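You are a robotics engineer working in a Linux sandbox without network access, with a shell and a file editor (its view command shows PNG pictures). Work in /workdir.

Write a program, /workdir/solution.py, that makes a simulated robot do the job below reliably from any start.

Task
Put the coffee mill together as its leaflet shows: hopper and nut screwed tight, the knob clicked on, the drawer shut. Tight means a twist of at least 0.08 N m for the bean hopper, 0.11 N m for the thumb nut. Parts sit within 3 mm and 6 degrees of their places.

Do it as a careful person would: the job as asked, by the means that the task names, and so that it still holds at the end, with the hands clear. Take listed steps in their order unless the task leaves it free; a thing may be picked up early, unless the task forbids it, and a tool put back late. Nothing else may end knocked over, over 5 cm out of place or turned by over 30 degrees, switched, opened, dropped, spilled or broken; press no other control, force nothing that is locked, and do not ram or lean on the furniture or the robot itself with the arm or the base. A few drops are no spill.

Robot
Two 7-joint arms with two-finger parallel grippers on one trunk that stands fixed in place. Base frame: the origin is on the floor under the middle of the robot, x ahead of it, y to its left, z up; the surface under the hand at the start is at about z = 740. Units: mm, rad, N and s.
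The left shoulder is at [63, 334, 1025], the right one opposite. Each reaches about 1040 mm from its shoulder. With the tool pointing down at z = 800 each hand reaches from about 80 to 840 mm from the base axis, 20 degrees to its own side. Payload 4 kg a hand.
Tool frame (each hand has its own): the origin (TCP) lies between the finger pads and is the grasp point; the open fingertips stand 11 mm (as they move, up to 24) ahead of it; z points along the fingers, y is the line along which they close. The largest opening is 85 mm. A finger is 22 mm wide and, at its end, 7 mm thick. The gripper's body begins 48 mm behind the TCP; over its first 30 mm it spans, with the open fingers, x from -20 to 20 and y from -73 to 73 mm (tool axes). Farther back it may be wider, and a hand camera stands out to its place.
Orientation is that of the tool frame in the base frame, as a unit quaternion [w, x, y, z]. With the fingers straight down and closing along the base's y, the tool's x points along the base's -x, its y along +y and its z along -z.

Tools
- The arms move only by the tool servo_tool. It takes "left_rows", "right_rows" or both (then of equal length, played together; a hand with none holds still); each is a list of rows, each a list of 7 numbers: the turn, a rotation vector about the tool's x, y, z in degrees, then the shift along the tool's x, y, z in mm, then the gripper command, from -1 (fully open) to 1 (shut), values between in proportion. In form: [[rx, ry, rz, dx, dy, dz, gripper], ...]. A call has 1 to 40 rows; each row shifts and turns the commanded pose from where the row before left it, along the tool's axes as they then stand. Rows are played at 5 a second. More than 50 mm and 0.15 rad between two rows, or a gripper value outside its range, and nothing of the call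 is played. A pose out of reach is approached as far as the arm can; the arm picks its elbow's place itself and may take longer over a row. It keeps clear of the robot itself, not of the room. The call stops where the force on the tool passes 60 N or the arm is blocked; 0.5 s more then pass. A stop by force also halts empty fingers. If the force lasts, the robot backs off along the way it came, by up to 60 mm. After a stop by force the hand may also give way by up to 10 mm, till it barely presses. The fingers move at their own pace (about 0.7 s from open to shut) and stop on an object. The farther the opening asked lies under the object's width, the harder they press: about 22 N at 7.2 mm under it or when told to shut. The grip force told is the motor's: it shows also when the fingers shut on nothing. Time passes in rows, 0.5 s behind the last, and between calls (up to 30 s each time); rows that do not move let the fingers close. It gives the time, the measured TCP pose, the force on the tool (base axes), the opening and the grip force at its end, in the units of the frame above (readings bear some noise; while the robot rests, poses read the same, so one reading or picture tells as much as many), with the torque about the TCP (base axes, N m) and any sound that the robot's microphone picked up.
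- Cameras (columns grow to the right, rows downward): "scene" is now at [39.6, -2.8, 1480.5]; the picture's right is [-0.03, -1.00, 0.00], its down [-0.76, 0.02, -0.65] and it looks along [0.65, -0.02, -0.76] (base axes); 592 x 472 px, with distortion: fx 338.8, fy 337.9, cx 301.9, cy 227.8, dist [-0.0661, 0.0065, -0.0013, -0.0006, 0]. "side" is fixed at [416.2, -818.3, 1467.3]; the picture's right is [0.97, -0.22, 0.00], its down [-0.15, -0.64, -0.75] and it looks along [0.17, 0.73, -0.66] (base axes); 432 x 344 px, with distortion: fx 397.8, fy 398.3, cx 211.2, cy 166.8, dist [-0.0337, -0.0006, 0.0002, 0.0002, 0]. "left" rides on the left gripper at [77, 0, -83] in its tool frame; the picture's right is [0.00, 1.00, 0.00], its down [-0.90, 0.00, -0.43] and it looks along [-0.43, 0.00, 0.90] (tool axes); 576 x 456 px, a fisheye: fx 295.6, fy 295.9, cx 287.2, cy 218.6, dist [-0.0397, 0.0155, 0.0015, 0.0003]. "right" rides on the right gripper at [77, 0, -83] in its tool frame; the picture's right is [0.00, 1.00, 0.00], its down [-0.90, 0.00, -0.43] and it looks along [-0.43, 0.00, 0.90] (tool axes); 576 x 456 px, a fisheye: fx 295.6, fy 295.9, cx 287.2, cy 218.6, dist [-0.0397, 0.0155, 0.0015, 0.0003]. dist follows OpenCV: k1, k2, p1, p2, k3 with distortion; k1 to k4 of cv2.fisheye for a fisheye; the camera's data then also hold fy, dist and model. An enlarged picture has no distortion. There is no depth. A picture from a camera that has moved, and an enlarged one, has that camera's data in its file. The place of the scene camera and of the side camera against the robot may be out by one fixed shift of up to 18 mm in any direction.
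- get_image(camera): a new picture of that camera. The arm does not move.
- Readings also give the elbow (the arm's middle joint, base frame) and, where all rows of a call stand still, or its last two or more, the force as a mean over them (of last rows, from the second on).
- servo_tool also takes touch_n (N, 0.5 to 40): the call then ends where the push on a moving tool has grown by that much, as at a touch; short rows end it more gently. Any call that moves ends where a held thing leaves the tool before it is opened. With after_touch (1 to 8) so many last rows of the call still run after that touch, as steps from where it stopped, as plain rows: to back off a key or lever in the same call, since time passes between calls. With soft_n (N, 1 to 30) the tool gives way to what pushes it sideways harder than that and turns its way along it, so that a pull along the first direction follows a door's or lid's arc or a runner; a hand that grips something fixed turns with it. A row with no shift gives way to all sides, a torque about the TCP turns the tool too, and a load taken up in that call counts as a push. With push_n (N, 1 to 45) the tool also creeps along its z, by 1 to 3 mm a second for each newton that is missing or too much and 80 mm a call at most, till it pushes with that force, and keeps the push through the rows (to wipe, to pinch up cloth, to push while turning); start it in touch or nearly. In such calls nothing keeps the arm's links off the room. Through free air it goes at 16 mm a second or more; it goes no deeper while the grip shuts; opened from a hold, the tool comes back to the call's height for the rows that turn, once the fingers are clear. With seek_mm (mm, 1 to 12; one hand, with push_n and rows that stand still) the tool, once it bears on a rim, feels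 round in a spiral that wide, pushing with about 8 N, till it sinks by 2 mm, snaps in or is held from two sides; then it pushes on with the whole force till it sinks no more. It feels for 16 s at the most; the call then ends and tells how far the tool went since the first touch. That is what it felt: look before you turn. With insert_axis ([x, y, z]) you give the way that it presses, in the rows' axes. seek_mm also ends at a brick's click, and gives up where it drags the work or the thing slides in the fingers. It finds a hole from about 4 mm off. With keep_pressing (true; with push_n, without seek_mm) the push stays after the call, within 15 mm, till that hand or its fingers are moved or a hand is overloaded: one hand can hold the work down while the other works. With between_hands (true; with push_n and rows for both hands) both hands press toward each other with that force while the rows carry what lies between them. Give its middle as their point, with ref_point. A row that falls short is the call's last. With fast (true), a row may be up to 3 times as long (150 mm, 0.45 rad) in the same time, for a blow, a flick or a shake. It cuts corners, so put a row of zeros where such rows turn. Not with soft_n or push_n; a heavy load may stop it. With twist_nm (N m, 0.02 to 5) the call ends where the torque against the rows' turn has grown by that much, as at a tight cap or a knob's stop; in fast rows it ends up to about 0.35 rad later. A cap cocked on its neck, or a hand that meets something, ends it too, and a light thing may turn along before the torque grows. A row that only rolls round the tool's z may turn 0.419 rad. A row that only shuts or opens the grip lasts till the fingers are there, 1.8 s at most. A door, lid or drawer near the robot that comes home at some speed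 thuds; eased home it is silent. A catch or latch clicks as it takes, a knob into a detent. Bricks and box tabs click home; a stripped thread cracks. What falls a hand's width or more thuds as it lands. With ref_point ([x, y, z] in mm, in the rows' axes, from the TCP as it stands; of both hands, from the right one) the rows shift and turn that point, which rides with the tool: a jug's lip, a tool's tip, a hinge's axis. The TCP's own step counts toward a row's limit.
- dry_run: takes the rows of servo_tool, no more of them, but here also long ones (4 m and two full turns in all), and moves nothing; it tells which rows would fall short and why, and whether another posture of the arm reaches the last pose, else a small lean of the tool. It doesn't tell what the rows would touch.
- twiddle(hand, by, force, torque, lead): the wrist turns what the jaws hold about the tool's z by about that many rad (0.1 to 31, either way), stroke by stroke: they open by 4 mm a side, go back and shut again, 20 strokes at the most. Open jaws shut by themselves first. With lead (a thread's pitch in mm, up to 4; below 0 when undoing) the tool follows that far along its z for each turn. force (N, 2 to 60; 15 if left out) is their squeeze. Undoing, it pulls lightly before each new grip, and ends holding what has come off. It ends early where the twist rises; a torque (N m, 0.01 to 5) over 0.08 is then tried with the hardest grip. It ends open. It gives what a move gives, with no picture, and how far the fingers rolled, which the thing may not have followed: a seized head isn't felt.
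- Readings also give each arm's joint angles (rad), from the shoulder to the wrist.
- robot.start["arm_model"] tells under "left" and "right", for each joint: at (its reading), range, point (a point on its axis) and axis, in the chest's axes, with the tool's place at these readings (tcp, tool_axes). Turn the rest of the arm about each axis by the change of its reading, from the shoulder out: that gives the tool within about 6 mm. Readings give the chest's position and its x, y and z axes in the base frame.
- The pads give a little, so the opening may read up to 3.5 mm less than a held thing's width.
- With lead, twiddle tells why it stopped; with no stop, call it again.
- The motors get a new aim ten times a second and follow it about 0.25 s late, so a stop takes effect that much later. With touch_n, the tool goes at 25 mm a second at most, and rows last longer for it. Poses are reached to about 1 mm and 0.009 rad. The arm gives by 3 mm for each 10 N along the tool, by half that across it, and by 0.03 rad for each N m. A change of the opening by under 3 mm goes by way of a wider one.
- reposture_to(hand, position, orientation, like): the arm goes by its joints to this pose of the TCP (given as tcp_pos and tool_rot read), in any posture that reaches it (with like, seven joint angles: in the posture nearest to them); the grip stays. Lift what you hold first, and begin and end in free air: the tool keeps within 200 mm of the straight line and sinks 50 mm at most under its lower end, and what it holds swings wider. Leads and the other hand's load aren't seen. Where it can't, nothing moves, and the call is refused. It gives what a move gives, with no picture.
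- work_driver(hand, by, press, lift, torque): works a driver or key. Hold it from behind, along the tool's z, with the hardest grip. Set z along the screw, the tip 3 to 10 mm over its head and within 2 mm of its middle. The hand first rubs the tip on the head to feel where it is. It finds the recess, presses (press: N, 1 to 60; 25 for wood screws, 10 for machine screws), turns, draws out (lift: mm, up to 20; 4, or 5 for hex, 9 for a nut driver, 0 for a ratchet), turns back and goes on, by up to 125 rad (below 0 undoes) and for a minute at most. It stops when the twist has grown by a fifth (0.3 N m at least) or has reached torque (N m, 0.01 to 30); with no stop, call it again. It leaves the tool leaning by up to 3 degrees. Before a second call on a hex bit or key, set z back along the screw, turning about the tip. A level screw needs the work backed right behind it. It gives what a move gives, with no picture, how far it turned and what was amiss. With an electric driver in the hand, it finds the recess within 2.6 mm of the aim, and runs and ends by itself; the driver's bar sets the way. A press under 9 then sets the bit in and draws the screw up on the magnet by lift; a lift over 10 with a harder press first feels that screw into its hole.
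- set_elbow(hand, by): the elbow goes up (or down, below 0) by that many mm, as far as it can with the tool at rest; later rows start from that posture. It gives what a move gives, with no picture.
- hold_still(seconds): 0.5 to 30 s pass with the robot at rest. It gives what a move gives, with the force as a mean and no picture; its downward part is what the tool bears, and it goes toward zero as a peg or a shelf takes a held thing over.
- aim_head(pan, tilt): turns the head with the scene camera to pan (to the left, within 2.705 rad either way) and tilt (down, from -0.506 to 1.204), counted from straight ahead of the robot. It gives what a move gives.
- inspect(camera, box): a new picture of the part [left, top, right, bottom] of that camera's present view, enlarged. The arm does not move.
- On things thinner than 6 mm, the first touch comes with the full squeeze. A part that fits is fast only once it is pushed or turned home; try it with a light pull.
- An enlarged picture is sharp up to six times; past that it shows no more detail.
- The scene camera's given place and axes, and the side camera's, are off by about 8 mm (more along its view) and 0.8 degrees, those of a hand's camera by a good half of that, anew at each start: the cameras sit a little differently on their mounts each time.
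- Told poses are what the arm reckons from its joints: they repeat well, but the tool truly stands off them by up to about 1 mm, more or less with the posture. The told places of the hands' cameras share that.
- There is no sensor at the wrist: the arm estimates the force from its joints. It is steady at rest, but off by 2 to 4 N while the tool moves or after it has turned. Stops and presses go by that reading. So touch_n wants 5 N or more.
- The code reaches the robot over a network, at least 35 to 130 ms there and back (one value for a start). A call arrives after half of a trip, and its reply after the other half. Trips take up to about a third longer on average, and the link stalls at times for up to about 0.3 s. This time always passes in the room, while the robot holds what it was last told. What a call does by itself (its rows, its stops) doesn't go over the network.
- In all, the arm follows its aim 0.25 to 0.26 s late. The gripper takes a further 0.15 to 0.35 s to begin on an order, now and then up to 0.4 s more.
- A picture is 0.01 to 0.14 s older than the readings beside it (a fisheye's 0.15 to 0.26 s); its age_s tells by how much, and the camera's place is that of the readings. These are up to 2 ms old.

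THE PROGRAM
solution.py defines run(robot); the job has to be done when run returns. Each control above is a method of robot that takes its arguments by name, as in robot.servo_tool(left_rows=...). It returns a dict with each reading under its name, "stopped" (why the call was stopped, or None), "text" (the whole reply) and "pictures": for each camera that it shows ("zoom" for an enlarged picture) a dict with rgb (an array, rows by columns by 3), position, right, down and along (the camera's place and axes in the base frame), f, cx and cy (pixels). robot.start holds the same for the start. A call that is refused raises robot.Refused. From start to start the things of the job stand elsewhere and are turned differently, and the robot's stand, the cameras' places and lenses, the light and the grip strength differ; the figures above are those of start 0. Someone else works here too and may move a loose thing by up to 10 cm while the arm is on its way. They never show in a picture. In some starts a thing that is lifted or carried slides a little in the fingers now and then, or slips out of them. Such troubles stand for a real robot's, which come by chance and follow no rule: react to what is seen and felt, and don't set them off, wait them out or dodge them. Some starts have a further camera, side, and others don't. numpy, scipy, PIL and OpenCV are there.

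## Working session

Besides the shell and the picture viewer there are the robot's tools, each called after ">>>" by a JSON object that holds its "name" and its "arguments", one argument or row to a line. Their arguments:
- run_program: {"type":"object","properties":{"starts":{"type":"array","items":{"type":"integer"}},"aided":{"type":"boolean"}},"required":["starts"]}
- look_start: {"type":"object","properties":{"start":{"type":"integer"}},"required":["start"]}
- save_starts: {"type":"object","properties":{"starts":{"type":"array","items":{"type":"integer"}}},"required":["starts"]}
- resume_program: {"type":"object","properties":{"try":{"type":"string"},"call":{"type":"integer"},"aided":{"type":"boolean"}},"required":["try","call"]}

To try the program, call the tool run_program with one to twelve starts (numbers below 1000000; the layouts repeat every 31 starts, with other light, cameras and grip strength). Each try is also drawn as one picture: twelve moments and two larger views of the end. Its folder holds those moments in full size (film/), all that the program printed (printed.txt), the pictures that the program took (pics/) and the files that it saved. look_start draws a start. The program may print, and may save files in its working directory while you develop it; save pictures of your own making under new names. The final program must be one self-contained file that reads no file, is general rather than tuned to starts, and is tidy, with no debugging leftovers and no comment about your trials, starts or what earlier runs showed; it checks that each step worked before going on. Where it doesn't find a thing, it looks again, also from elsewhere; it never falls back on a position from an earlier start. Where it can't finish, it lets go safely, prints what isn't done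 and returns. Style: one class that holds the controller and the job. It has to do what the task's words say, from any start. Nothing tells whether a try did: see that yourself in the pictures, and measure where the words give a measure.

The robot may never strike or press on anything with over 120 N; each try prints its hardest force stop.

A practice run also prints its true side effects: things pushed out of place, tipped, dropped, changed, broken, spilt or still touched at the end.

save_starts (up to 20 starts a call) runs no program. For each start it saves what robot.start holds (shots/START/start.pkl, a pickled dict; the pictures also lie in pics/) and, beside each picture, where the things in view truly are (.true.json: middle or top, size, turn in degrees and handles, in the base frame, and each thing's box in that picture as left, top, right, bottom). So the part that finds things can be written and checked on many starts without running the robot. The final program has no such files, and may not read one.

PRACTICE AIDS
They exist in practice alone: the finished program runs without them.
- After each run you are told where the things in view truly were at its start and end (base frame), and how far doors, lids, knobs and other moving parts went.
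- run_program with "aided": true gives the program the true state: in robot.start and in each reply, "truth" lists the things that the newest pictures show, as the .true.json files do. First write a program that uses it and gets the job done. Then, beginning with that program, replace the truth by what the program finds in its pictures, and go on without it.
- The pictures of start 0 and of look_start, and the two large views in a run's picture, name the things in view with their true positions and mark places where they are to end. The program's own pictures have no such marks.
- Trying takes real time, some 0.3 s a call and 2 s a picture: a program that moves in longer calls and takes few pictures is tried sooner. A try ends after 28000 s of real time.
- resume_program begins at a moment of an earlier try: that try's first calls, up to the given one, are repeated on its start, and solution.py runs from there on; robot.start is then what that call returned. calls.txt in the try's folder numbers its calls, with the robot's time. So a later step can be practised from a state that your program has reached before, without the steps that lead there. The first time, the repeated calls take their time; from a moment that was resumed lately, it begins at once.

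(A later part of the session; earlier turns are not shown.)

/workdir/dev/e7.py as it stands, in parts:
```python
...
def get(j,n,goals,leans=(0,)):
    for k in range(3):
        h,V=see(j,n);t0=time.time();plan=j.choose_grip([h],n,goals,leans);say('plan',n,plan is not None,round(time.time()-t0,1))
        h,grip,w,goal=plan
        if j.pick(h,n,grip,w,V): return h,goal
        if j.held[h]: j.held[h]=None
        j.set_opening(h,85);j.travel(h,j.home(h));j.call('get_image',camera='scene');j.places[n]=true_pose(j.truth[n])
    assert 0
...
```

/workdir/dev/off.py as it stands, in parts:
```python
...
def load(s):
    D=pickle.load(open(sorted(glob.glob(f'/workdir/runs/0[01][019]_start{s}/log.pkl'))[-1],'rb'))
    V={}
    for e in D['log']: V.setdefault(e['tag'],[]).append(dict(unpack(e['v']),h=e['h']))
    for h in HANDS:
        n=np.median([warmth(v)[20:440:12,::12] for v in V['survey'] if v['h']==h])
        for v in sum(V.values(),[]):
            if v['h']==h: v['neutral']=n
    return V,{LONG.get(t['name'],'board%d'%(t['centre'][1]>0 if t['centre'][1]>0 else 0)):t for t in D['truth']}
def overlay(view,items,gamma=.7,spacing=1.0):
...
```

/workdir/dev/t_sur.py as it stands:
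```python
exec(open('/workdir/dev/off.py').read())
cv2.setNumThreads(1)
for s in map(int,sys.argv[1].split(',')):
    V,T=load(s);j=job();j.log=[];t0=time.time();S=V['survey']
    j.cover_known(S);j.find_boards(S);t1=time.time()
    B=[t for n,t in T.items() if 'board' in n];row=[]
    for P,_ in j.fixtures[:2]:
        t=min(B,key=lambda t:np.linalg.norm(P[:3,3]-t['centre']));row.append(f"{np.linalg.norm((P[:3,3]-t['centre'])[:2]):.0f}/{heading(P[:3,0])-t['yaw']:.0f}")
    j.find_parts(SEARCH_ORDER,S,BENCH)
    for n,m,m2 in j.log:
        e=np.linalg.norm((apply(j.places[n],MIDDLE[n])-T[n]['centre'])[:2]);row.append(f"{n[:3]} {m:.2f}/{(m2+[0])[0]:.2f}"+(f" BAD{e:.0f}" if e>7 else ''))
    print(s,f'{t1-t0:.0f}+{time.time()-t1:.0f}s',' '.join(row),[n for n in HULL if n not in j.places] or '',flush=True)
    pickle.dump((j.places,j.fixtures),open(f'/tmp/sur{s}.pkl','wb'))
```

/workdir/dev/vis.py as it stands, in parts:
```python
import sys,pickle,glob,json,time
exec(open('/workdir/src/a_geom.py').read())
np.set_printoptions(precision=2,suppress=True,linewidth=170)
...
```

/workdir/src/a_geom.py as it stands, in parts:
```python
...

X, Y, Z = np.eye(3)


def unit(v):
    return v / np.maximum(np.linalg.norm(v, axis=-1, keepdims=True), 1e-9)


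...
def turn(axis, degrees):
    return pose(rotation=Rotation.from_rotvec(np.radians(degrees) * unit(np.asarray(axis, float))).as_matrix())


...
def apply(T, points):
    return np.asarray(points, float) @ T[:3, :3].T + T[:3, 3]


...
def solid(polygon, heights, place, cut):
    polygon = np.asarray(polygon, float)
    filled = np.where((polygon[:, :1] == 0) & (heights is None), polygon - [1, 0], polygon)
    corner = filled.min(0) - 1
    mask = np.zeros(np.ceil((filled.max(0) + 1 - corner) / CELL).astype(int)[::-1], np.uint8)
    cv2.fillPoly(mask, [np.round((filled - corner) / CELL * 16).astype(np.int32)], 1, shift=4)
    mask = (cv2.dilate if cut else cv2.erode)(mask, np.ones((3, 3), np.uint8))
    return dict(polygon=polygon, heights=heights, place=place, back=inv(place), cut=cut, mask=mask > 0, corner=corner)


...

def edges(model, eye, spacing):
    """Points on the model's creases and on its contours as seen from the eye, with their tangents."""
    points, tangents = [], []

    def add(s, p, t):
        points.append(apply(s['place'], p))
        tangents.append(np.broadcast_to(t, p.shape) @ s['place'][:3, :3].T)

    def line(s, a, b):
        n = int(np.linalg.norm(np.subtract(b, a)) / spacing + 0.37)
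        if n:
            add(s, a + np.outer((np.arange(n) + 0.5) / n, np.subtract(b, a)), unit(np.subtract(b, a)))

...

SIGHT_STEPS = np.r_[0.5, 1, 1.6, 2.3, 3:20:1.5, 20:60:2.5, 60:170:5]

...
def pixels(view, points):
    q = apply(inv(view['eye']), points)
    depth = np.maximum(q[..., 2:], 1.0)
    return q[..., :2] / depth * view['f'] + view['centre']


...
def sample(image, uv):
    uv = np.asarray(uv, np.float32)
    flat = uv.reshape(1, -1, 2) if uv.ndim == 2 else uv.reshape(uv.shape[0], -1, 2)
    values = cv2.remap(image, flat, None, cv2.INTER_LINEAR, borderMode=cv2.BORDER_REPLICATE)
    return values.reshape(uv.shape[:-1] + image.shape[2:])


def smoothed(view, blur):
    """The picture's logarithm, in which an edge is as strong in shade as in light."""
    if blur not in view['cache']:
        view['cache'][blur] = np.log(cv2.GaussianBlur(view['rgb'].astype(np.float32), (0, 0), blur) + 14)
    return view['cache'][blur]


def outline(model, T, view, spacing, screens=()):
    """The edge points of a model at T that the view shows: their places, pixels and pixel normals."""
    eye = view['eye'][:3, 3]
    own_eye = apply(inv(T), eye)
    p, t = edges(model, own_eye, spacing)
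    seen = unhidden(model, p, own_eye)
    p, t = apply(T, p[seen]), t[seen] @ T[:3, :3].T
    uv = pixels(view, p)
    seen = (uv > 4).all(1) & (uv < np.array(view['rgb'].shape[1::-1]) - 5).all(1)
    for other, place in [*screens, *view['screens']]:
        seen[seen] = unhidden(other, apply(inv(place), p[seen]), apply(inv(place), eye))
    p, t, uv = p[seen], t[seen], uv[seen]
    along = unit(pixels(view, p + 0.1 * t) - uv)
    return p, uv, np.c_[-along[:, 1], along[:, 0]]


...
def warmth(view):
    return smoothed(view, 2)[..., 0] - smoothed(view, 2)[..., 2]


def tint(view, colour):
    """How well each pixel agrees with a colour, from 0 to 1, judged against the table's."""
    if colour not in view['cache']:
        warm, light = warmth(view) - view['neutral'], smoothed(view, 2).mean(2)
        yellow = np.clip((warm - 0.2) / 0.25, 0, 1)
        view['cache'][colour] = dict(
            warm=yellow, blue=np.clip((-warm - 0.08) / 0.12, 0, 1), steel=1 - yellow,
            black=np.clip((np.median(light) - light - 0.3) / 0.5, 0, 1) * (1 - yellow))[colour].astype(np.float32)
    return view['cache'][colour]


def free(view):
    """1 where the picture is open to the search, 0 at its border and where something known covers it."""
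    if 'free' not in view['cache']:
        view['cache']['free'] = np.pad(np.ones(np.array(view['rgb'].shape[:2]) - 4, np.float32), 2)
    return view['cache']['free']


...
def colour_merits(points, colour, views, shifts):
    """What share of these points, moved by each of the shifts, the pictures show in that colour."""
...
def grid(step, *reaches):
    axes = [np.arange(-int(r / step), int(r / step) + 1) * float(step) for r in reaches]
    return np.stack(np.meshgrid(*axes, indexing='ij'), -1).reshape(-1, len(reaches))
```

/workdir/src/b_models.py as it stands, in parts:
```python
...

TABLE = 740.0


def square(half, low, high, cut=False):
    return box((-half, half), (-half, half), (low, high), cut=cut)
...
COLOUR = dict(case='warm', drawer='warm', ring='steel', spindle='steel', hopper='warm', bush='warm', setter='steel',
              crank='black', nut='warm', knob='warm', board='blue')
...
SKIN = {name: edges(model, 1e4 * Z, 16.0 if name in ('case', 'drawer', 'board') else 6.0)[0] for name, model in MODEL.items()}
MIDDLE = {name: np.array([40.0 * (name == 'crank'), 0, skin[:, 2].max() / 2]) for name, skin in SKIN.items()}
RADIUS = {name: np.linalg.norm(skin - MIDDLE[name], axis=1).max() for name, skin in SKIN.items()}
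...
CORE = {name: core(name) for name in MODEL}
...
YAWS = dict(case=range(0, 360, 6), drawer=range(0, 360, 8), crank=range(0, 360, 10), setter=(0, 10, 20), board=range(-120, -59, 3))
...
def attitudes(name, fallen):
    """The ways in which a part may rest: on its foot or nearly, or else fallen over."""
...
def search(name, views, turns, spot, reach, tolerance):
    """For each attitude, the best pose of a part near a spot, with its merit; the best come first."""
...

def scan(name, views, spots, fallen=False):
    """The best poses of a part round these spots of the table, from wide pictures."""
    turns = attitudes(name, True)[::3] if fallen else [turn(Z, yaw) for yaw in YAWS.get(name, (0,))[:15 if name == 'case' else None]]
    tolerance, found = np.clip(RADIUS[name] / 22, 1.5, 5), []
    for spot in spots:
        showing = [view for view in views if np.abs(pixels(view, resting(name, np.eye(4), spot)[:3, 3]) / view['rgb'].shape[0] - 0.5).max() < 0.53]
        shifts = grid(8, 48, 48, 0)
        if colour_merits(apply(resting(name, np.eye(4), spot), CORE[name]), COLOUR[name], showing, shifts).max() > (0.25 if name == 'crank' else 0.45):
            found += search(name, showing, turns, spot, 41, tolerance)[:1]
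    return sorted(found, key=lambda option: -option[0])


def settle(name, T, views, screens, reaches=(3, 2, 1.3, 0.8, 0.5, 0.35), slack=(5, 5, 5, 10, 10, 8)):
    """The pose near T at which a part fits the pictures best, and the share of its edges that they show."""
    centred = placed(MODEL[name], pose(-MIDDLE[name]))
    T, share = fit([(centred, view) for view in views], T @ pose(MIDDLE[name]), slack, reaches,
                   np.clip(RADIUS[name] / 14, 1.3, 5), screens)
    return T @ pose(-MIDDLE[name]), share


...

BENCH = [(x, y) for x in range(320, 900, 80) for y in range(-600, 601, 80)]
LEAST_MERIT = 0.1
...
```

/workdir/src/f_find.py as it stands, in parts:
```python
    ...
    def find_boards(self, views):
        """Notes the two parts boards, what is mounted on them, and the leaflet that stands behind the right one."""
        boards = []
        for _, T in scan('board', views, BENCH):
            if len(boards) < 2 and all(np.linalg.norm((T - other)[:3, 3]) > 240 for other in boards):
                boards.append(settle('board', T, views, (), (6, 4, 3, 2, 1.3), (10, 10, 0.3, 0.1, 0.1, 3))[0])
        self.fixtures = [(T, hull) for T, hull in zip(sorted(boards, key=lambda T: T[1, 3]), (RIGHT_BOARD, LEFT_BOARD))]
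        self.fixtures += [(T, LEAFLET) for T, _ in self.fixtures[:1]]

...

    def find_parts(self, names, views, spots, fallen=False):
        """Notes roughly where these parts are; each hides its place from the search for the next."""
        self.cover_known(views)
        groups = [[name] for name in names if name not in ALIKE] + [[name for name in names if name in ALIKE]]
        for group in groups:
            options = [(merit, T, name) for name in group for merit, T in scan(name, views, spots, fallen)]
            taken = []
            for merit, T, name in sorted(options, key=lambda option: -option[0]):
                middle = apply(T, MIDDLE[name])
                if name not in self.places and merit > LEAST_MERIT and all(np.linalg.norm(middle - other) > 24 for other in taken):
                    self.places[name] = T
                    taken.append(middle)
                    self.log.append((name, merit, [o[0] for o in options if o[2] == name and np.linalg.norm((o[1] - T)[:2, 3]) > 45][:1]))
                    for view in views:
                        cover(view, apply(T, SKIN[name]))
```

View /tmp/m.png

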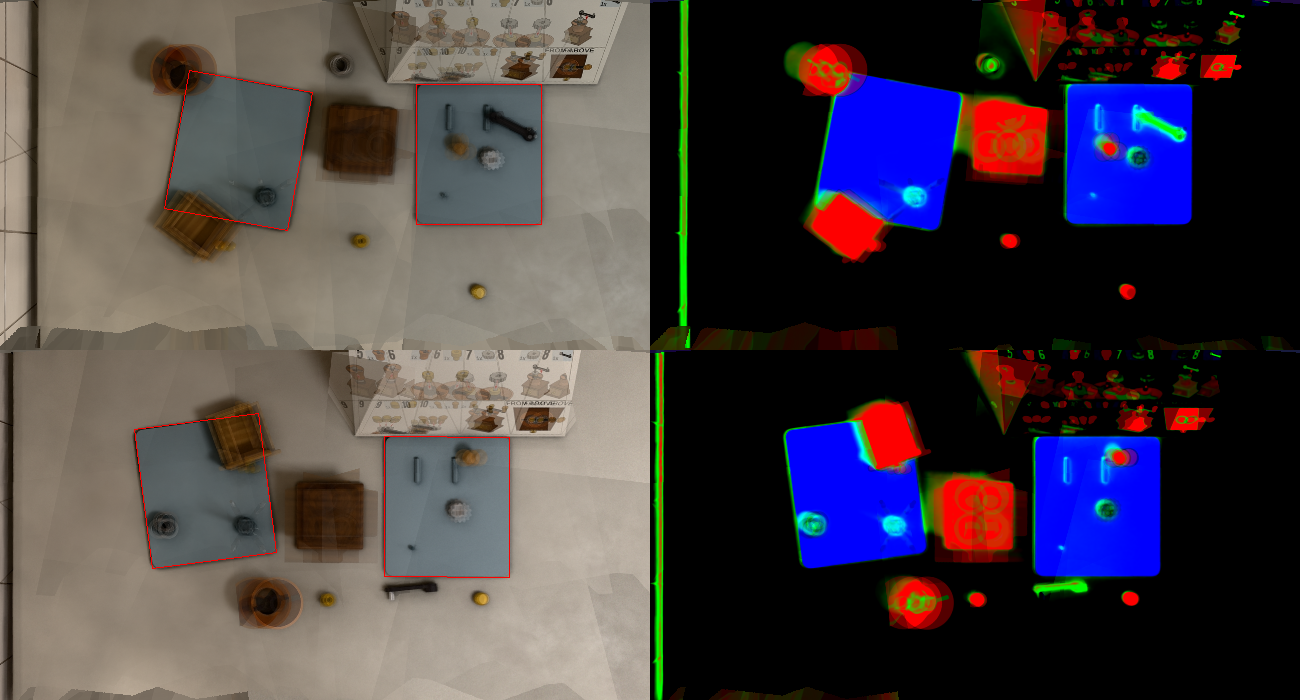

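```bash
cd /workdir; python3 - <<'E'
s=open('src/a_geom.py').read()
s=s.replace("mask=mask > 0, corner=corner)","mask=mask > 0, corner=corner,\n                creases={})")
a=s.index("def edges(model");b=s.index("SIGHT_STEPS =")
s=s[:a]+'''def line(a, b, spacing):
    """Points on a line, each followed by the line's direction."""
    way = np.subtract(b, a)
    count = int(np.sqrt(way @ way) / spacing + 0.37)
    return np.hstack([a + np.outer((np.arange(count) + 0.5) / max(count, 1), way), np.tile(unit(way), (count, 1))])


def creases(s, spacing):
    if spacing not in s['creases']:
        found = []
        for a, b in zip(s['polygon'], np.roll(s['polygon'], -1, 0)):
            if s['heights'] is not None:
                found += [line((*a, z), (*b, z), spacing) for z in s['heights']]
                found.append(line((*a, s['heights'][0]), (*a, s['heights'][1]), spacing))
            elif a[0] > 0:
                t = np.linspace(0, 2 * np.pi, int(2 * np.pi * a[0] / spacing) + 4, endpoint=False)
                found.append(np.c_[a[0] * np.cos(t), a[0] * np.sin(t), 0 * t + a[1], -np.sin(t), np.cos(t), 0 * t])
        s['creases'][spacing] = np.vstack(found)
    return s['creases'][spacing]


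def contours(s, eye, spacing):
    found = []
    for a, b in zip(s['polygon'], np.roll(s['polygon'], -1, 0)) if s['heights'] is None else ():
        if abs(b[1] - a[1]) > spacing / 2 and max(a[0], b[0]) > 0:
            c = (a[0] + (b[0] - a[0]) * (eye[2] - a[1]) / (b[1] - a[1])) / (np.hypot(eye[0], eye[1]) + 1e-9)
            for t in np.arctan2(eye[1], eye[0]) + np.array([-1, 1]) * np.arccos(c) if abs(c) < 1 else ():
                found.append(line(*[(r * np.cos(t), r * np.sin(t), z) for r, z in (a, b)], spacing))
    return found


def edges(model, eye, spacing):
    """Points on the model's creases and on its contours as seen from the eye, with their tangents."""
    found = [np.vstack([creases(s, spacing), *contours(s, apply(s['back'], eye), spacing)]) for s in model]
    return (np.vstack([apply(s['place'], f[:, :3]) for s, f in zip(model, found)]),
            np.vstack([f[:, 3:] @ s['place'][:3, :3].T for s, f in zip(model, found)]))


'''+s[b:]
a=s.index("        warm, light = warmth(view)");b=s.index("    return view['cache'][colour]")
s=s[:a]+'''        warm, light = warmth(view) - view['neutral'], smoothed(view, 2).mean(2)
        yellow, blue = np.clip((warm - 0.2) / 0.25, 0, 1), np.clip((-warm - 0.08) / 0.12, 0, 1)
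        if colour == 'black':
            agreement = np.clip((np.median(light) - light - 0.3 - 0.5 * blue) / 0.5, 0, 1) * (1 - yellow)
        elif colour == 'steel':
            size = int(view['f'] / (view['eye'][2, 3] - TABLE) * 6) * 2 + 1
            contrast = cv2.morphologyEx(light, cv2.MORPH_GRADIENT, np.ones((size, size), np.uint8))
            agreement = np.clip((contrast - 0.1) / 0.2, 0, 1) * (1 - yellow)
        else:
            agreement = yellow if colour == 'warm' else blue
        view['cache'][colour] = agreement.astype(np.float32)
'''+s[b:]
s=s.replace("X, Y, Z = np.eye(3)\n","X, Y, Z = np.eye(3)\nTABLE = 740.0\n")
open('src/a_geom.py','w').write(s)

s=open('src/b_models.py').read()
s=s.replace("TABLE = 740.0\n\n\n","\n")
a=s.index("def scan(");b=s.index("def settle(")
s=s[:a]+'''def blobs(name, views, spot, reach, fallen):
    """The spots within reach of a spot at which the pictures show the most of a part's colour."""
    size = RADIUS[name] if fallen else np.linalg.norm((SKIN[name] - MIDDLE[name])[:, :2], axis=1).max()
    points = np.array([*spot[:2], TABLE + 6 + min(MIDDLE[name][2], size / 2)]) + grid(3, *reach, 0)
    amount = colour_merits(np.zeros((1, 3)), COLOUR[name], views, points).reshape(2 * int(reach[0] / 3) + 1, -1)
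    amount = cv2.GaussianBlur(amount, (0, 0), size / 7.5, borderType=cv2.BORDER_CONSTANT)
    peaks = np.flatnonzero((amount == cv2.dilate(amount, np.ones((7, 7), np.uint8))) & (amount > 0.12))
    return points[peaks[np.argsort(-amount.ravel()[peaks])]][:16 if COLOUR[name] == 'steel' else 5]


def scan(name, views, spot, reach, fallen):
    """The likely poses of a part within reach of a spot, with their merits, from wide pictures; the best come first."""
    turns = [turn(Z, yaw) for yaw in YAWS.get(name, (0,)) if name != 'case' or yaw < 90]
    turns += attitudes(name, True)[::2] if fallen else []
    tolerance, found = 1.5 if name == 'spindle' else np.clip(RADIUS[name] / 22, 1.5, 5), []
    for point in blobs(name, views, spot, reach, fallen):
        showing = [view for view in views if sample(free(view), pixels(view, point + grid(15, 15, 15, 0))).any()]
        for _, T in search(name, showing, turns, point, max(12, RADIUS[name] / 3), tolerance)[:2]:
            T, share = settle(name, T, showing, (), tolerance * np.array([1.3, 1, 0.7, 0.5]))
            colour = colour_merits(apply(T, CORE[name]), COLOUR[name], showing, np.zeros((1, 3)))[0]
            found.append((colour * (0.15 + share), T))
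    return sorted(found, key=lambda option: -option[0])


'''+s[b:]
s=s.replace("BENCH = [(x, y) for x in range(320, 900, 80) for y in range(-600, 601, 80)]","BENCH = (590, 0), (320, 640)")
s=s.replace("steps","steps")
open('src/b_models.py','w').write(s)
s=open('src/f_find.py').read()
s=s.replace("scan('board', views, BENCH)","scan('board', views, *BENCH, False)")
s=s.replace("def find_parts(self, names, views, spots, fallen=False)","def find_parts(self, names, views, spot, reach, fallen=False)").replace("scan(name, views, spots, fallen)","scan(name, views, spot, reach, fallen)")
open('src/f_find.py','w').write(s)
s=open('src/a_geom.py').read()
s=s.replace("""    p, t, uv = p[seen], t[seen], uv[seen]
""","""    if len(uv):
        seen &= sample(free(view), uv) > 0.5
    p, t, uv = p[seen], t[seen], uv[seen]
""") if 0 else s
s=s.replace("""    flat = uv.reshape(1, -1, 2) if uv.ndim == 2 else uv.reshape(uv.shape[0], -1, 2)
    values = cv2.remap(image, flat, None, cv2.INTER_LINEAR, borderMode=cv2.BORDER_REPLICATE)
    return values.reshape(uv.shape[:-1] + image.shape[2:])""","""    count = uv.size // 2
    rows = np.resize(uv, (count // 1024 + 1, min(count + 1, 1024), 2))
    values = cv2.remap(image, rows, None, cv2.INTER_LINEAR, borderMode=cv2.BORDER_REPLICATE)
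    return values.reshape(-1, *image.shape[2:])[:count].reshape(uv.shape[:-1] + image.shape[2:])""")
open('src/a_geom.py','w').write(s)
s=open('dev/off.py').read()
s=s.replace("for t in D['truth']}","for t in D['truth'] if 'leaf' not in t['name']}")
s=s.replace("'board%d'%(t['centre'][1]>0 if t['centre'][1]>0 else 0)","'board%d'%t['centre'][1]")
open('dev/off.py','w').write(s)
E
sed -i 's/S,BENCH)/S,*BENCH)/' dev/t_sur.py
export OMP_NUM_THREADS=1 OPENBLAS_NUM_THREADS=1; (timeout 500 python3 dev/t_sur.py 0,2,7,8 > /tmp/a.txt 2>&1 & sleep 2; timeout 500 python3 dev/t_sur.py 9,14,16,19 > /tmp/b.txt 2>&1; wait); cat /tmp/a.txt /tmp/b.txt
```

```text
0 1+10s 1/-0 1/-0 cas 0.72/0.40 hop 0.53/0.42 dra 0.94/0.25 cra 0.44/0.41 BAD13 rin 0.54/0.48 set 0.51/0.40 spi 0.54/0.40 kno 0.63/0.30 bus 0.61/0.43 nut 0.56/0.49 
2 1+11s 1/0 2/0 cas 0.65/0.41 BAD14 hop 0.42/0.21 BAD169 dra 0.40/0.30 BAD16 cra 0.32/0.29 BAD573 rin 0.47/0.42 BAD73 set 0.54/0.36 spi 0.37/0.35 BAD170 kno 0.82/0.36 nut 0.57/0.45 bus 0.57/0.39 
7 1+9s 2/-0 0/-0 cas 0.85/0.39 hop 0.53/0.44 dra 0.95/0.20 cra 0.57/0.55 rin 0.54/0.50 set 0.56/0.41 spi 0.63/0.36 nut 0.65/0.50 bus 0.59/0.55 kno 0.38/0.31 
8 1+10s 1/0 2/-0 cas 0.73/0.37 hop 0.48/0.21 BAD288 dra 0.45/0.22 BAD13 cra 0.47/0.40 rin 0.57/0.48 set 0.40/0.37 BAD394 spi 0.41/0.38 BAD505 kno 0.70/0.34 bus 0.58/0.45 nut 0.45/0.43 
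9 1+12s 0/-0 1/-0 cas 0.74/0.39 hop 0.48/0.41 BAD325 dra 0.59/0.28 BAD31 cra 0.39/0.35 BAD14 rin 0.50/0.49 set 0.49/0.41 spi 0.67/0.38 kno 0.79/0.40 nut 0.61/0.47 bus 0.52/0.43 
14 1+11s 1/0 2/0 cas 0.69/0.35 hop 0.48/0.43 dra 0.94/0.00 cra 0.46/0.42 rin 0.58/0.46 set 0.48/0.39 spi 0.67/0.33 kno 0.67/0.30 nut 0.56/0.44 bus 0.44/0.45 
16 1+8s 1/0 2/-1 cas 0.45/0.22 BAD145 hop 0.66/0.36 dra 0.47/0.00 BAD129 cra 0.52/0.32 rin 0.57/0.45 set 0.54/0.38 spi 0.57/0.36 kno 0.71/0.36 bus 0.55/0.47 nut 0.47/0.42 
19 1+12s 2/0 1/0 cas 0.74/0.39 hop 0.41/0.35 BAD216 dra 0.61/0.24 cra 0.62/0.59 rin 0.54/0.48 set 0.45/0.37 spi 0.59/0.35 kno 0.60/0.36 nut 0.59/0.49 bus 0.53/0.51 
```

```bash
cd /workdir; ls; wc -l src/*.py dev/*.py; cat src/a_geom.py
```

```text
dev
pics
runs
shots
solution.py
src
start0
tr.py
  355 src/a_geom.py
  210 src/b_models.py
  113 src/c_arm.py
  228 src/e_ctl.py
   37 src/f_find.py
  109 src/g_hold.py
   33 dev/ba.py
   12 dev/common.py
   34 dev/dims.py
    8 dev/e1.py
   32 dev/e2.py
   25 dev/e3.py
   38 dev/e4.py
   21 dev/e5.py
   32 dev/e6.py
   25 dev/e7.py
   38 dev/e7a.py
   22 dev/e7b.py
   10 dev/e7c.py
   34 dev/harness.py
   82 dev/lib0.py
   18 dev/mont.py
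   74 dev/off.py
   16 dev/t_rec.py
   13 dev/t_sur.py
   74 dev/vis.py
 1693 total
import itertools

import cv2
import numpy as np
from scipy.spatial.transform import Rotation

# ---------------------------------------------------------------- poses (4 x 4; mm and degrees)

X, Y, Z = np.eye(3)
TABLE = 740.0


def unit(v):
    return v / np.maximum(np.linalg.norm(v, axis=-1, keepdims=True), 1e-9)


def pose(position=(0, 0, 0), rotation=np.eye(3)):
    T = np.eye(4)
    T[:3, :3], T[:3, 3] = rotation, position
    return T


def shift(x=0.0, y=0.0, z=0.0):
    return pose((x, y, z))


def turn(axis, degrees):
    return pose(rotation=Rotation.from_rotvec(np.radians(degrees) * unit(np.asarray(axis, float))).as_matrix())


def inv(T):
    return pose(-T[:3, :3].T @ T[:3, 3], T[:3, :3].T)


def apply(T, points):
    return np.asarray(points, float) @ T[:3, :3].T + T[:3, 3]


def rotvec(T):
    return np.degrees(Rotation.from_matrix(T[:3, :3]).as_rotvec())


def angle_between(a, b):
    return np.degrees(np.arctan2(np.linalg.norm(np.cross(a, b)), np.dot(a, b)))


def swing(a, b):
    """The shortest turn that takes direction a to direction b."""
    axis = np.cross(a, b)
    return turn(axis if np.linalg.norm(axis) > 1e-9 else np.cross(a, a[[1, 2, 0]] + X), angle_between(a, b))


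def nudged(T, step):
    """T shifted by step[:3] and turned about its own origin by the rotation vector step[3:]."""
    return pose(T[:3, 3] + step[:3], Rotation.from_rotvec(np.radians(step[3:])).as_matrix() @ T[:3, :3])


def heading(v):
    return np.degrees(np.arctan2(v[1], v[0]))


def wrap(degrees, period=360.0):
    return (degrees + period / 2) % period - period / 2


def tilt(T):
    return angle_between(T[:3, 2], Z)


def levelled(T):
    return pose(T[:3, 3], (swing(T[:3, 2], Z) @ T)[:3, :3])


DOWN = turn(Y, 180)


def tool_pose(position, yaw, lean=0.0, toward=0.0):
    """Fingers down, camera on the robot's side at yaw 0; the fingers lean by `lean` toward a heading."""
    return pose(position) @ turn(turn(Z, toward)[:3, 1], -lean) @ turn(Z, yaw) @ DOWN


# ---------------------------------------------------------------- solids and their visible edges

CELL = 0.2


def solid(polygon, heights, place, cut):
    polygon = np.asarray(polygon, float)
    filled = np.where((polygon[:, :1] == 0) & (heights is None), polygon - [1, 0], polygon)
    corner = filled.min(0) - 1
    mask = np.zeros(np.ceil((filled.max(0) + 1 - corner) / CELL).astype(int)[::-1], np.uint8)
    cv2.fillPoly(mask, [np.round((filled - corner) / CELL * 16).astype(np.int32)], 1, shift=4)
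    mask = (cv2.dilate if cut else cv2.erode)(mask, np.ones((3, 3), np.uint8))
    return dict(polygon=polygon, heights=heights, place=place, back=inv(place), cut=cut, mask=mask > 0, corner=corner,
                creases={})


def lathe(profile, place=np.eye(4), cut=False):
    """A solid of revolution about z from its closed (radius, height) profile."""
    return solid(profile, None, place, cut)


def rod(radius, low, high, place=np.eye(4), cut=False):
    return lathe([(0, low), (radius, low), (radius, high), (0, high)], place, cut)


def prism(polygon, low, high, place=np.eye(4), cut=False):
    return solid(polygon, (low, high), place, cut)


def box(xs, ys, zs, place=np.eye(4), cut=False):
    return prism([(xs[0], ys[0]), (xs[1], ys[0]), (xs[1], ys[1]), (xs[0], ys[1])], *zs, place, cut)


def inside(model, points):
    """Which of the points (in the model's frame) lie within it; cuts take away from the solids before them."""
    result = np.zeros(points.shape[:-1], bool)
    for s in model:
        q = apply(s['back'], points)
        u, v = (np.hypot(q[..., 0], q[..., 1]), q[..., 2]) if s['heights'] is None else (q[..., 0], q[..., 1])
        rows, cols = s['mask'].shape
        hit = s['mask'][np.clip((v - s['corner'][1]) / CELL + 0.5, 0, rows - 1).astype(int),
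                        np.clip((u - s['corner'][0]) / CELL + 0.5, 0, cols - 1).astype(int)]
        if s['heights'] is not None:
            margin = -CELL if s['cut'] else CELL
            hit &= (q[..., 2] > s['heights'][0] + margin) & (q[..., 2] < s['heights'][1] - margin)
        result = result & ~hit if s['cut'] else result | hit
    return result


def line(a, b, spacing):
    """Points on a line, each followed by the line's direction."""
    way = np.subtract(b, a)
    count = int(np.sqrt(way @ way) / spacing + 0.37)
    return np.hstack([a + np.outer((np.arange(count) + 0.5) / max(count, 1), way), np.tile(unit(way), (count, 1))])


def creases(s, spacing):
    if spacing not in s['creases']:
        found = []
        for a, b in zip(s['polygon'], np.roll(s['polygon'], -1, 0)):
            if s['heights'] is not None:
                found += [line((*a, z), (*b, z), spacing) for z in s['heights']]
                found.append(line((*a, s['heights'][0]), (*a, s['heights'][1]), spacing))
            elif a[0] > 0:
                t = np.linspace(0, 2 * np.pi, int(2 * np.pi * a[0] / spacing) + 4, endpoint=False)
                found.append(np.c_[a[0] * np.cos(t), a[0] * np.sin(t), 0 * t + a[1], -np.sin(t), np.cos(t), 0 * t])
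        s['creases'][spacing] = np.vstack(found)
    return s['creases'][spacing]


def contours(s, eye, spacing):
    found = []
    for a, b in zip(s['polygon'], np.roll(s['polygon'], -1, 0)) if s['heights'] is None else ():
        if abs(b[1] - a[1]) > spacing / 2 and max(a[0], b[0]) > 0:
            c = (a[0] + (b[0] - a[0]) * (eye[2] - a[1]) / (b[1] - a[1])) / (np.hypot(eye[0], eye[1]) + 1e-9)
            for t in np.arctan2(eye[1], eye[0]) + np.array([-1, 1]) * np.arccos(c) if abs(c) < 1 else ():
                found.append(line(*[(r * np.cos(t), r * np.sin(t), z) for r, z in (a, b)], spacing))
    return found


def edges(model, eye, spacing):
    """Points on the model's creases and on its contours as seen from the eye, with their tangents."""
    found = [np.vstack([creases(s, spacing), *contours(s, apply(s['back'], eye), spacing)]) for s in model]
    return (np.vstack([apply(s['place'], f[:, :3]) for s, f in zip(model, found)]),
            np.vstack([f[:, 3:] @ s['place'][:3, :3].T for s, f in zip(model, found)]))


SIGHT_STEPS = np.r_[0.5, 1, 1.6, 2.3, 3:20:1.5, 20:60:2.5, 60:170:5]


def unhidden(model, points, eye):
    sight = points[:, None] + unit(eye - points)[:, None] * SIGHT_STEPS[:, None]
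    return ~inside(model, sight).any(1)


# ---------------------------------------------------------------- pictures

def pixels(view, points):
    q = apply(inv(view['eye']), points)
    depth = np.maximum(q[..., 2:], 1.0)
    return q[..., :2] / depth * view['f'] + view['centre']


def shifted_pixels(view, points, shifts):
    q = apply(inv(view['eye']), points).T.astype(np.float32)[:, None] + (shifts @ view['eye'][:3, :3]).T.astype(np.float32)[..., None]
    scale = np.float32(view['f']) / np.maximum(q[2], 1)
    return np.dstack([q[0] * scale + np.float32(view['centre'][0]), q[1] * scale + np.float32(view['centre'][1])])


def rays(view, uv):
    q = (np.asarray(uv, float) - view['centre']) / view['f']
    return np.concatenate([q, np.ones_like(q[..., :1])], -1) @ view['eye'][:3, :3].T


def on_level(view, uv, z):
    d, eye = rays(view, uv), view['eye'][:3, 3]
    return eye + d * (z - eye[2]) / np.minimum(d[..., 2:], -1e-6)


def sample(image, uv):
    uv = np.asarray(uv, np.float32)
    count = uv.size // 2
    rows = np.resize(uv, (count // 1024 + 1, min(count + 1, 1024), 2))
    values = cv2.remap(image, rows, None, cv2.INTER_LINEAR, borderMode=cv2.BORDER_REPLICATE)
    return values.reshape(-1, *image.shape[2:])[:count].reshape(uv.shape[:-1] + image.shape[2:])


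def smoothed(view, blur):
    """The picture's logarithm, in which an edge is as strong in shade as in light."""
    if blur not in view['cache']:
        view['cache'][blur] = np.log(cv2.GaussianBlur(view['rgb'].astype(np.float32), (0, 0), blur) + 14)
    return view['cache'][blur]


def outline(model, T, view, spacing, screens=()):
    """The edge points of a model at T that the view shows: their places, pixels and pixel normals."""
    eye = view['eye'][:3, 3]
    own_eye = apply(inv(T), eye)
    p, t = edges(model, own_eye, spacing)
    seen = unhidden(model, p, own_eye)
    p, t = apply(T, p[seen]), t[seen] @ T[:3, :3].T
    uv = pixels(view, p)
    seen = (uv > 4).all(1) & (uv < np.array(view['rgb'].shape[1::-1]) - 5).all(1)
    for other, place in [*screens, *view['screens']]:
        seen[seen] = unhidden(other, apply(inv(place), p[seen]), apply(inv(place), eye))
    p, t, uv = p[seen], t[seen], uv[seen]
    along = unit(pixels(view, p + 0.1 * t) - uv)
    return p, uv, np.c_[-along[:, 1], along[:, 0]]


def edge_offsets(view, p, uv, normal, reach):
    """For each edge point, how far (mm) along its normal the picture's edge lies, and how plain that edge is."""
    scale = view['f'] / apply(inv(view['eye']), p)[:, 2]
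    step = max(reach * np.median(scale) / 5, 0.7)
    image = smoothed(view, 1 if step < 1.5 else 2 if step < 3 else 3)
    k = np.arange(-13, 14)
    line = uv[:, None] + normal[:, None] * (k * step)[:, None]
    aside = np.c_[normal[:, 1], -normal[:, 0]][:, None] * max(2.0, step)
    profile = (sample(image, line) + sample(image, line + aside) + sample(image, line - aside)) / 3
    slope = np.linalg.norm(profile[:, 2:] - profile[:, :-2], axis=2) * max(1.0, 1.5 / step)
    before, here, after = slope[:, :-2], slope[:, 1:-1], slope[:, 2:]
    plain = here ** 2 / (here ** 2 + 0.08 ** 2)
    merit = plain * here ** 0.25 * np.exp(-0.5 * (k[2:-2] / 5) ** 2) * (here >= before) * (here >= after)
    best = np.arange(len(p)), merit.argmax(1)
    fine = 0.5 * (after[best] - before[best]) / np.maximum(2 * here[best] - before[best] - after[best], 1e-6)
    return (k[2:-2][best[1]] + np.clip(fine, -0.5, 0.5)) * step / scale, plain[best] * (merit[best] > 0), scale


def fit(pairs, T, slack, reaches=(3, 2, 1.3, 0.8, 0.5, 0.35), spacing=1.5, screens=()):
    """Moves a thing from T till its edges lie on those of the pictures; pairs holds a model and a view of it each.

    slack: how far T may be off (three shifts, three turns). Gives the pose and the share of edges found.
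    """
    start, stiffness, share = T, 1 / np.square(np.maximum(slack, 1e-3)), 0.0
    for reach in reaches:
        rates, offsets, weights = [], [], []
        for model, view in pairs:
            p, uv, normal = outline(model, T, view, spacing, screens)
            if len(p) < 5:
                continue
            offset, plain, scale = edge_offsets(view, p, uv, normal, reach)
            push = np.stack([((pixels(view, p + 0.01 * a) - uv) * normal).sum(1) / scale / 0.01 for a in (X, Y, Z)], 1)
            rates.append(np.c_[push, np.radians(np.cross(p - T[:3, 3], push))])
            offsets.append(offset)
            weights.append(plain)
        if not rates:
            return start, 0.0
        J, offset, plain = np.vstack(rates), np.concatenate(offsets), np.concatenate(weights)
        gone = np.r_[T[:3, 3] - start[:3, 3], rotvec(T @ inv(start))]
        step, miss = np.zeros(6), offset
        for _ in range(6):
            w = plain / (1 + (miss / (0.6 * reach)) ** 2) ** 2 * min(1.0, 60 / len(J)) / reach ** 2
            step = np.linalg.solve(J.T * w @ J + np.diag(stiffness), J.T * w @ offset - stiffness * gone)
            miss = offset - J @ step
        T = nudged(T, step)
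        share = float(np.mean(plain * np.exp(-0.5 * (miss / (0.7 * reach)) ** 2)))
    return T, share


def edge_field(view, scale, tolerance):
    """Edge strength and doubled direction at each pixel, spread over `tolerance` mm (scale: pixels a mm)."""
    key = round(np.log(scale * tolerance) * 3)
    if ('field', key) not in view['cache']:
        spread = np.exp(key / 3)
        blur = 1 if spread < 3 else 2 if spread < 8 else 3
        gy, gx = np.gradient(smoothed(view, blur), axis=(0, 1))
        xx, yy, xy = (gx * gx).sum(2), (gy * gy).sum(2), (gx * gy).sum(2)
        field = np.dstack([xx - yy, 2 * xy]) / (xx + yy + (0.035 / np.sqrt(blur)) ** 2)[..., None]
        view['cache']['field', key] = cv2.GaussianBlur(field, (0, 0), spread) * max(1.0, spread / blur / 1.5)
    return view['cache']['field', key]


def warmth(view):
    return smoothed(view, 2)[..., 0] - smoothed(view, 2)[..., 2]


def tint(view, colour):
    """How well each pixel agrees with a colour, from 0 to 1, judged against the table's."""
    if colour not in view['cache']:
        warm, light = warmth(view) - view['neutral'], smoothed(view, 2).mean(2)
        yellow, blue = np.clip((warm - 0.2) / 0.25, 0, 1), np.clip((-warm - 0.08) / 0.12, 0, 1)
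        if colour == 'black':
            agreement = np.clip((np.median(light) - light - 0.3 - 0.5 * blue) / 0.5, 0, 1) * (1 - yellow)
        elif colour == 'steel':
            size = int(view['f'] / (view['eye'][2, 3] - TABLE) * 6) * 2 + 1
            contrast = cv2.morphologyEx(light, cv2.MORPH_GRADIENT, np.ones((size, size), np.uint8))
            agreement = np.clip((contrast - 0.1) / 0.2, 0, 1) * (1 - yellow)
        else:
            agreement = yellow if colour == 'warm' else blue
        view['cache'][colour] = agreement.astype(np.float32)
    return view['cache'][colour]


def free(view):
    """1 where the picture is open to the search, 0 at its border and where something known covers it."""
    if 'free' not in view['cache']:
        view['cache']['free'] = np.pad(np.ones(np.array(view['rgb'].shape[:2]) - 4, np.float32), 2)
    return view['cache']['free']


def cover(view, points):
    outer = cv2.convexHull(np.clip(pixels(view, points), -3000, 3000).astype(np.int32))
    cv2.fillConvexPoly(free(view), outer, 0)
    cv2.polylines(free(view), [outer], True, 0, 5)


def edge_merits(model, T, views, shifts, tolerance, spacing, screens=()):
    """How well the model's edges match the pictures' when it is moved from T by each of the shifts."""
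    total, count, most = np.zeros(len(shifts)), np.zeros(len(shifts)), 25
    for view in views:
        p, uv, normal = outline(model, T, view, spacing, screens)
        if len(p):
            field = edge_field(view, view['f'] / apply(inv(view['eye']), p.mean(0))[2], tolerance)
            doubled = np.c_[normal[:, 0] ** 2 - normal[:, 1] ** 2, 2 * normal[:, 0] * normal[:, 1]]
            uv = shifted_pixels(view, p, shifts)
            shown = sample(free(view), uv)
            total += np.einsum('spk,pk,sp->s', sample(field, uv), doubled, shown)
            count, most = count + shown.sum(1), max(most, len(p))
    return total / np.maximum(count, most)


def colour_merits(points, colour, views, shifts):
    """What share of these points, moved by each of the shifts, the pictures show in that colour."""
    total, count = np.zeros(len(shifts)), np.zeros(len(shifts))
    for view in views:
        uv = shifted_pixels(view, points, shifts)
        shown = sample(free(view), uv)
        total, count = total + (sample(tint(view, colour), uv) * shown).sum(1), count + shown.sum(1)
    return total / np.maximum(count, len(points))


def grid(step, *reaches):
    axes = [np.arange(-int(r / step), int(r / step) + 1) * float(step) for r in reaches]
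    return np.stack(np.meshgrid(*axes, indexing='ij'), -1).reshape(-1, len(reaches))
```

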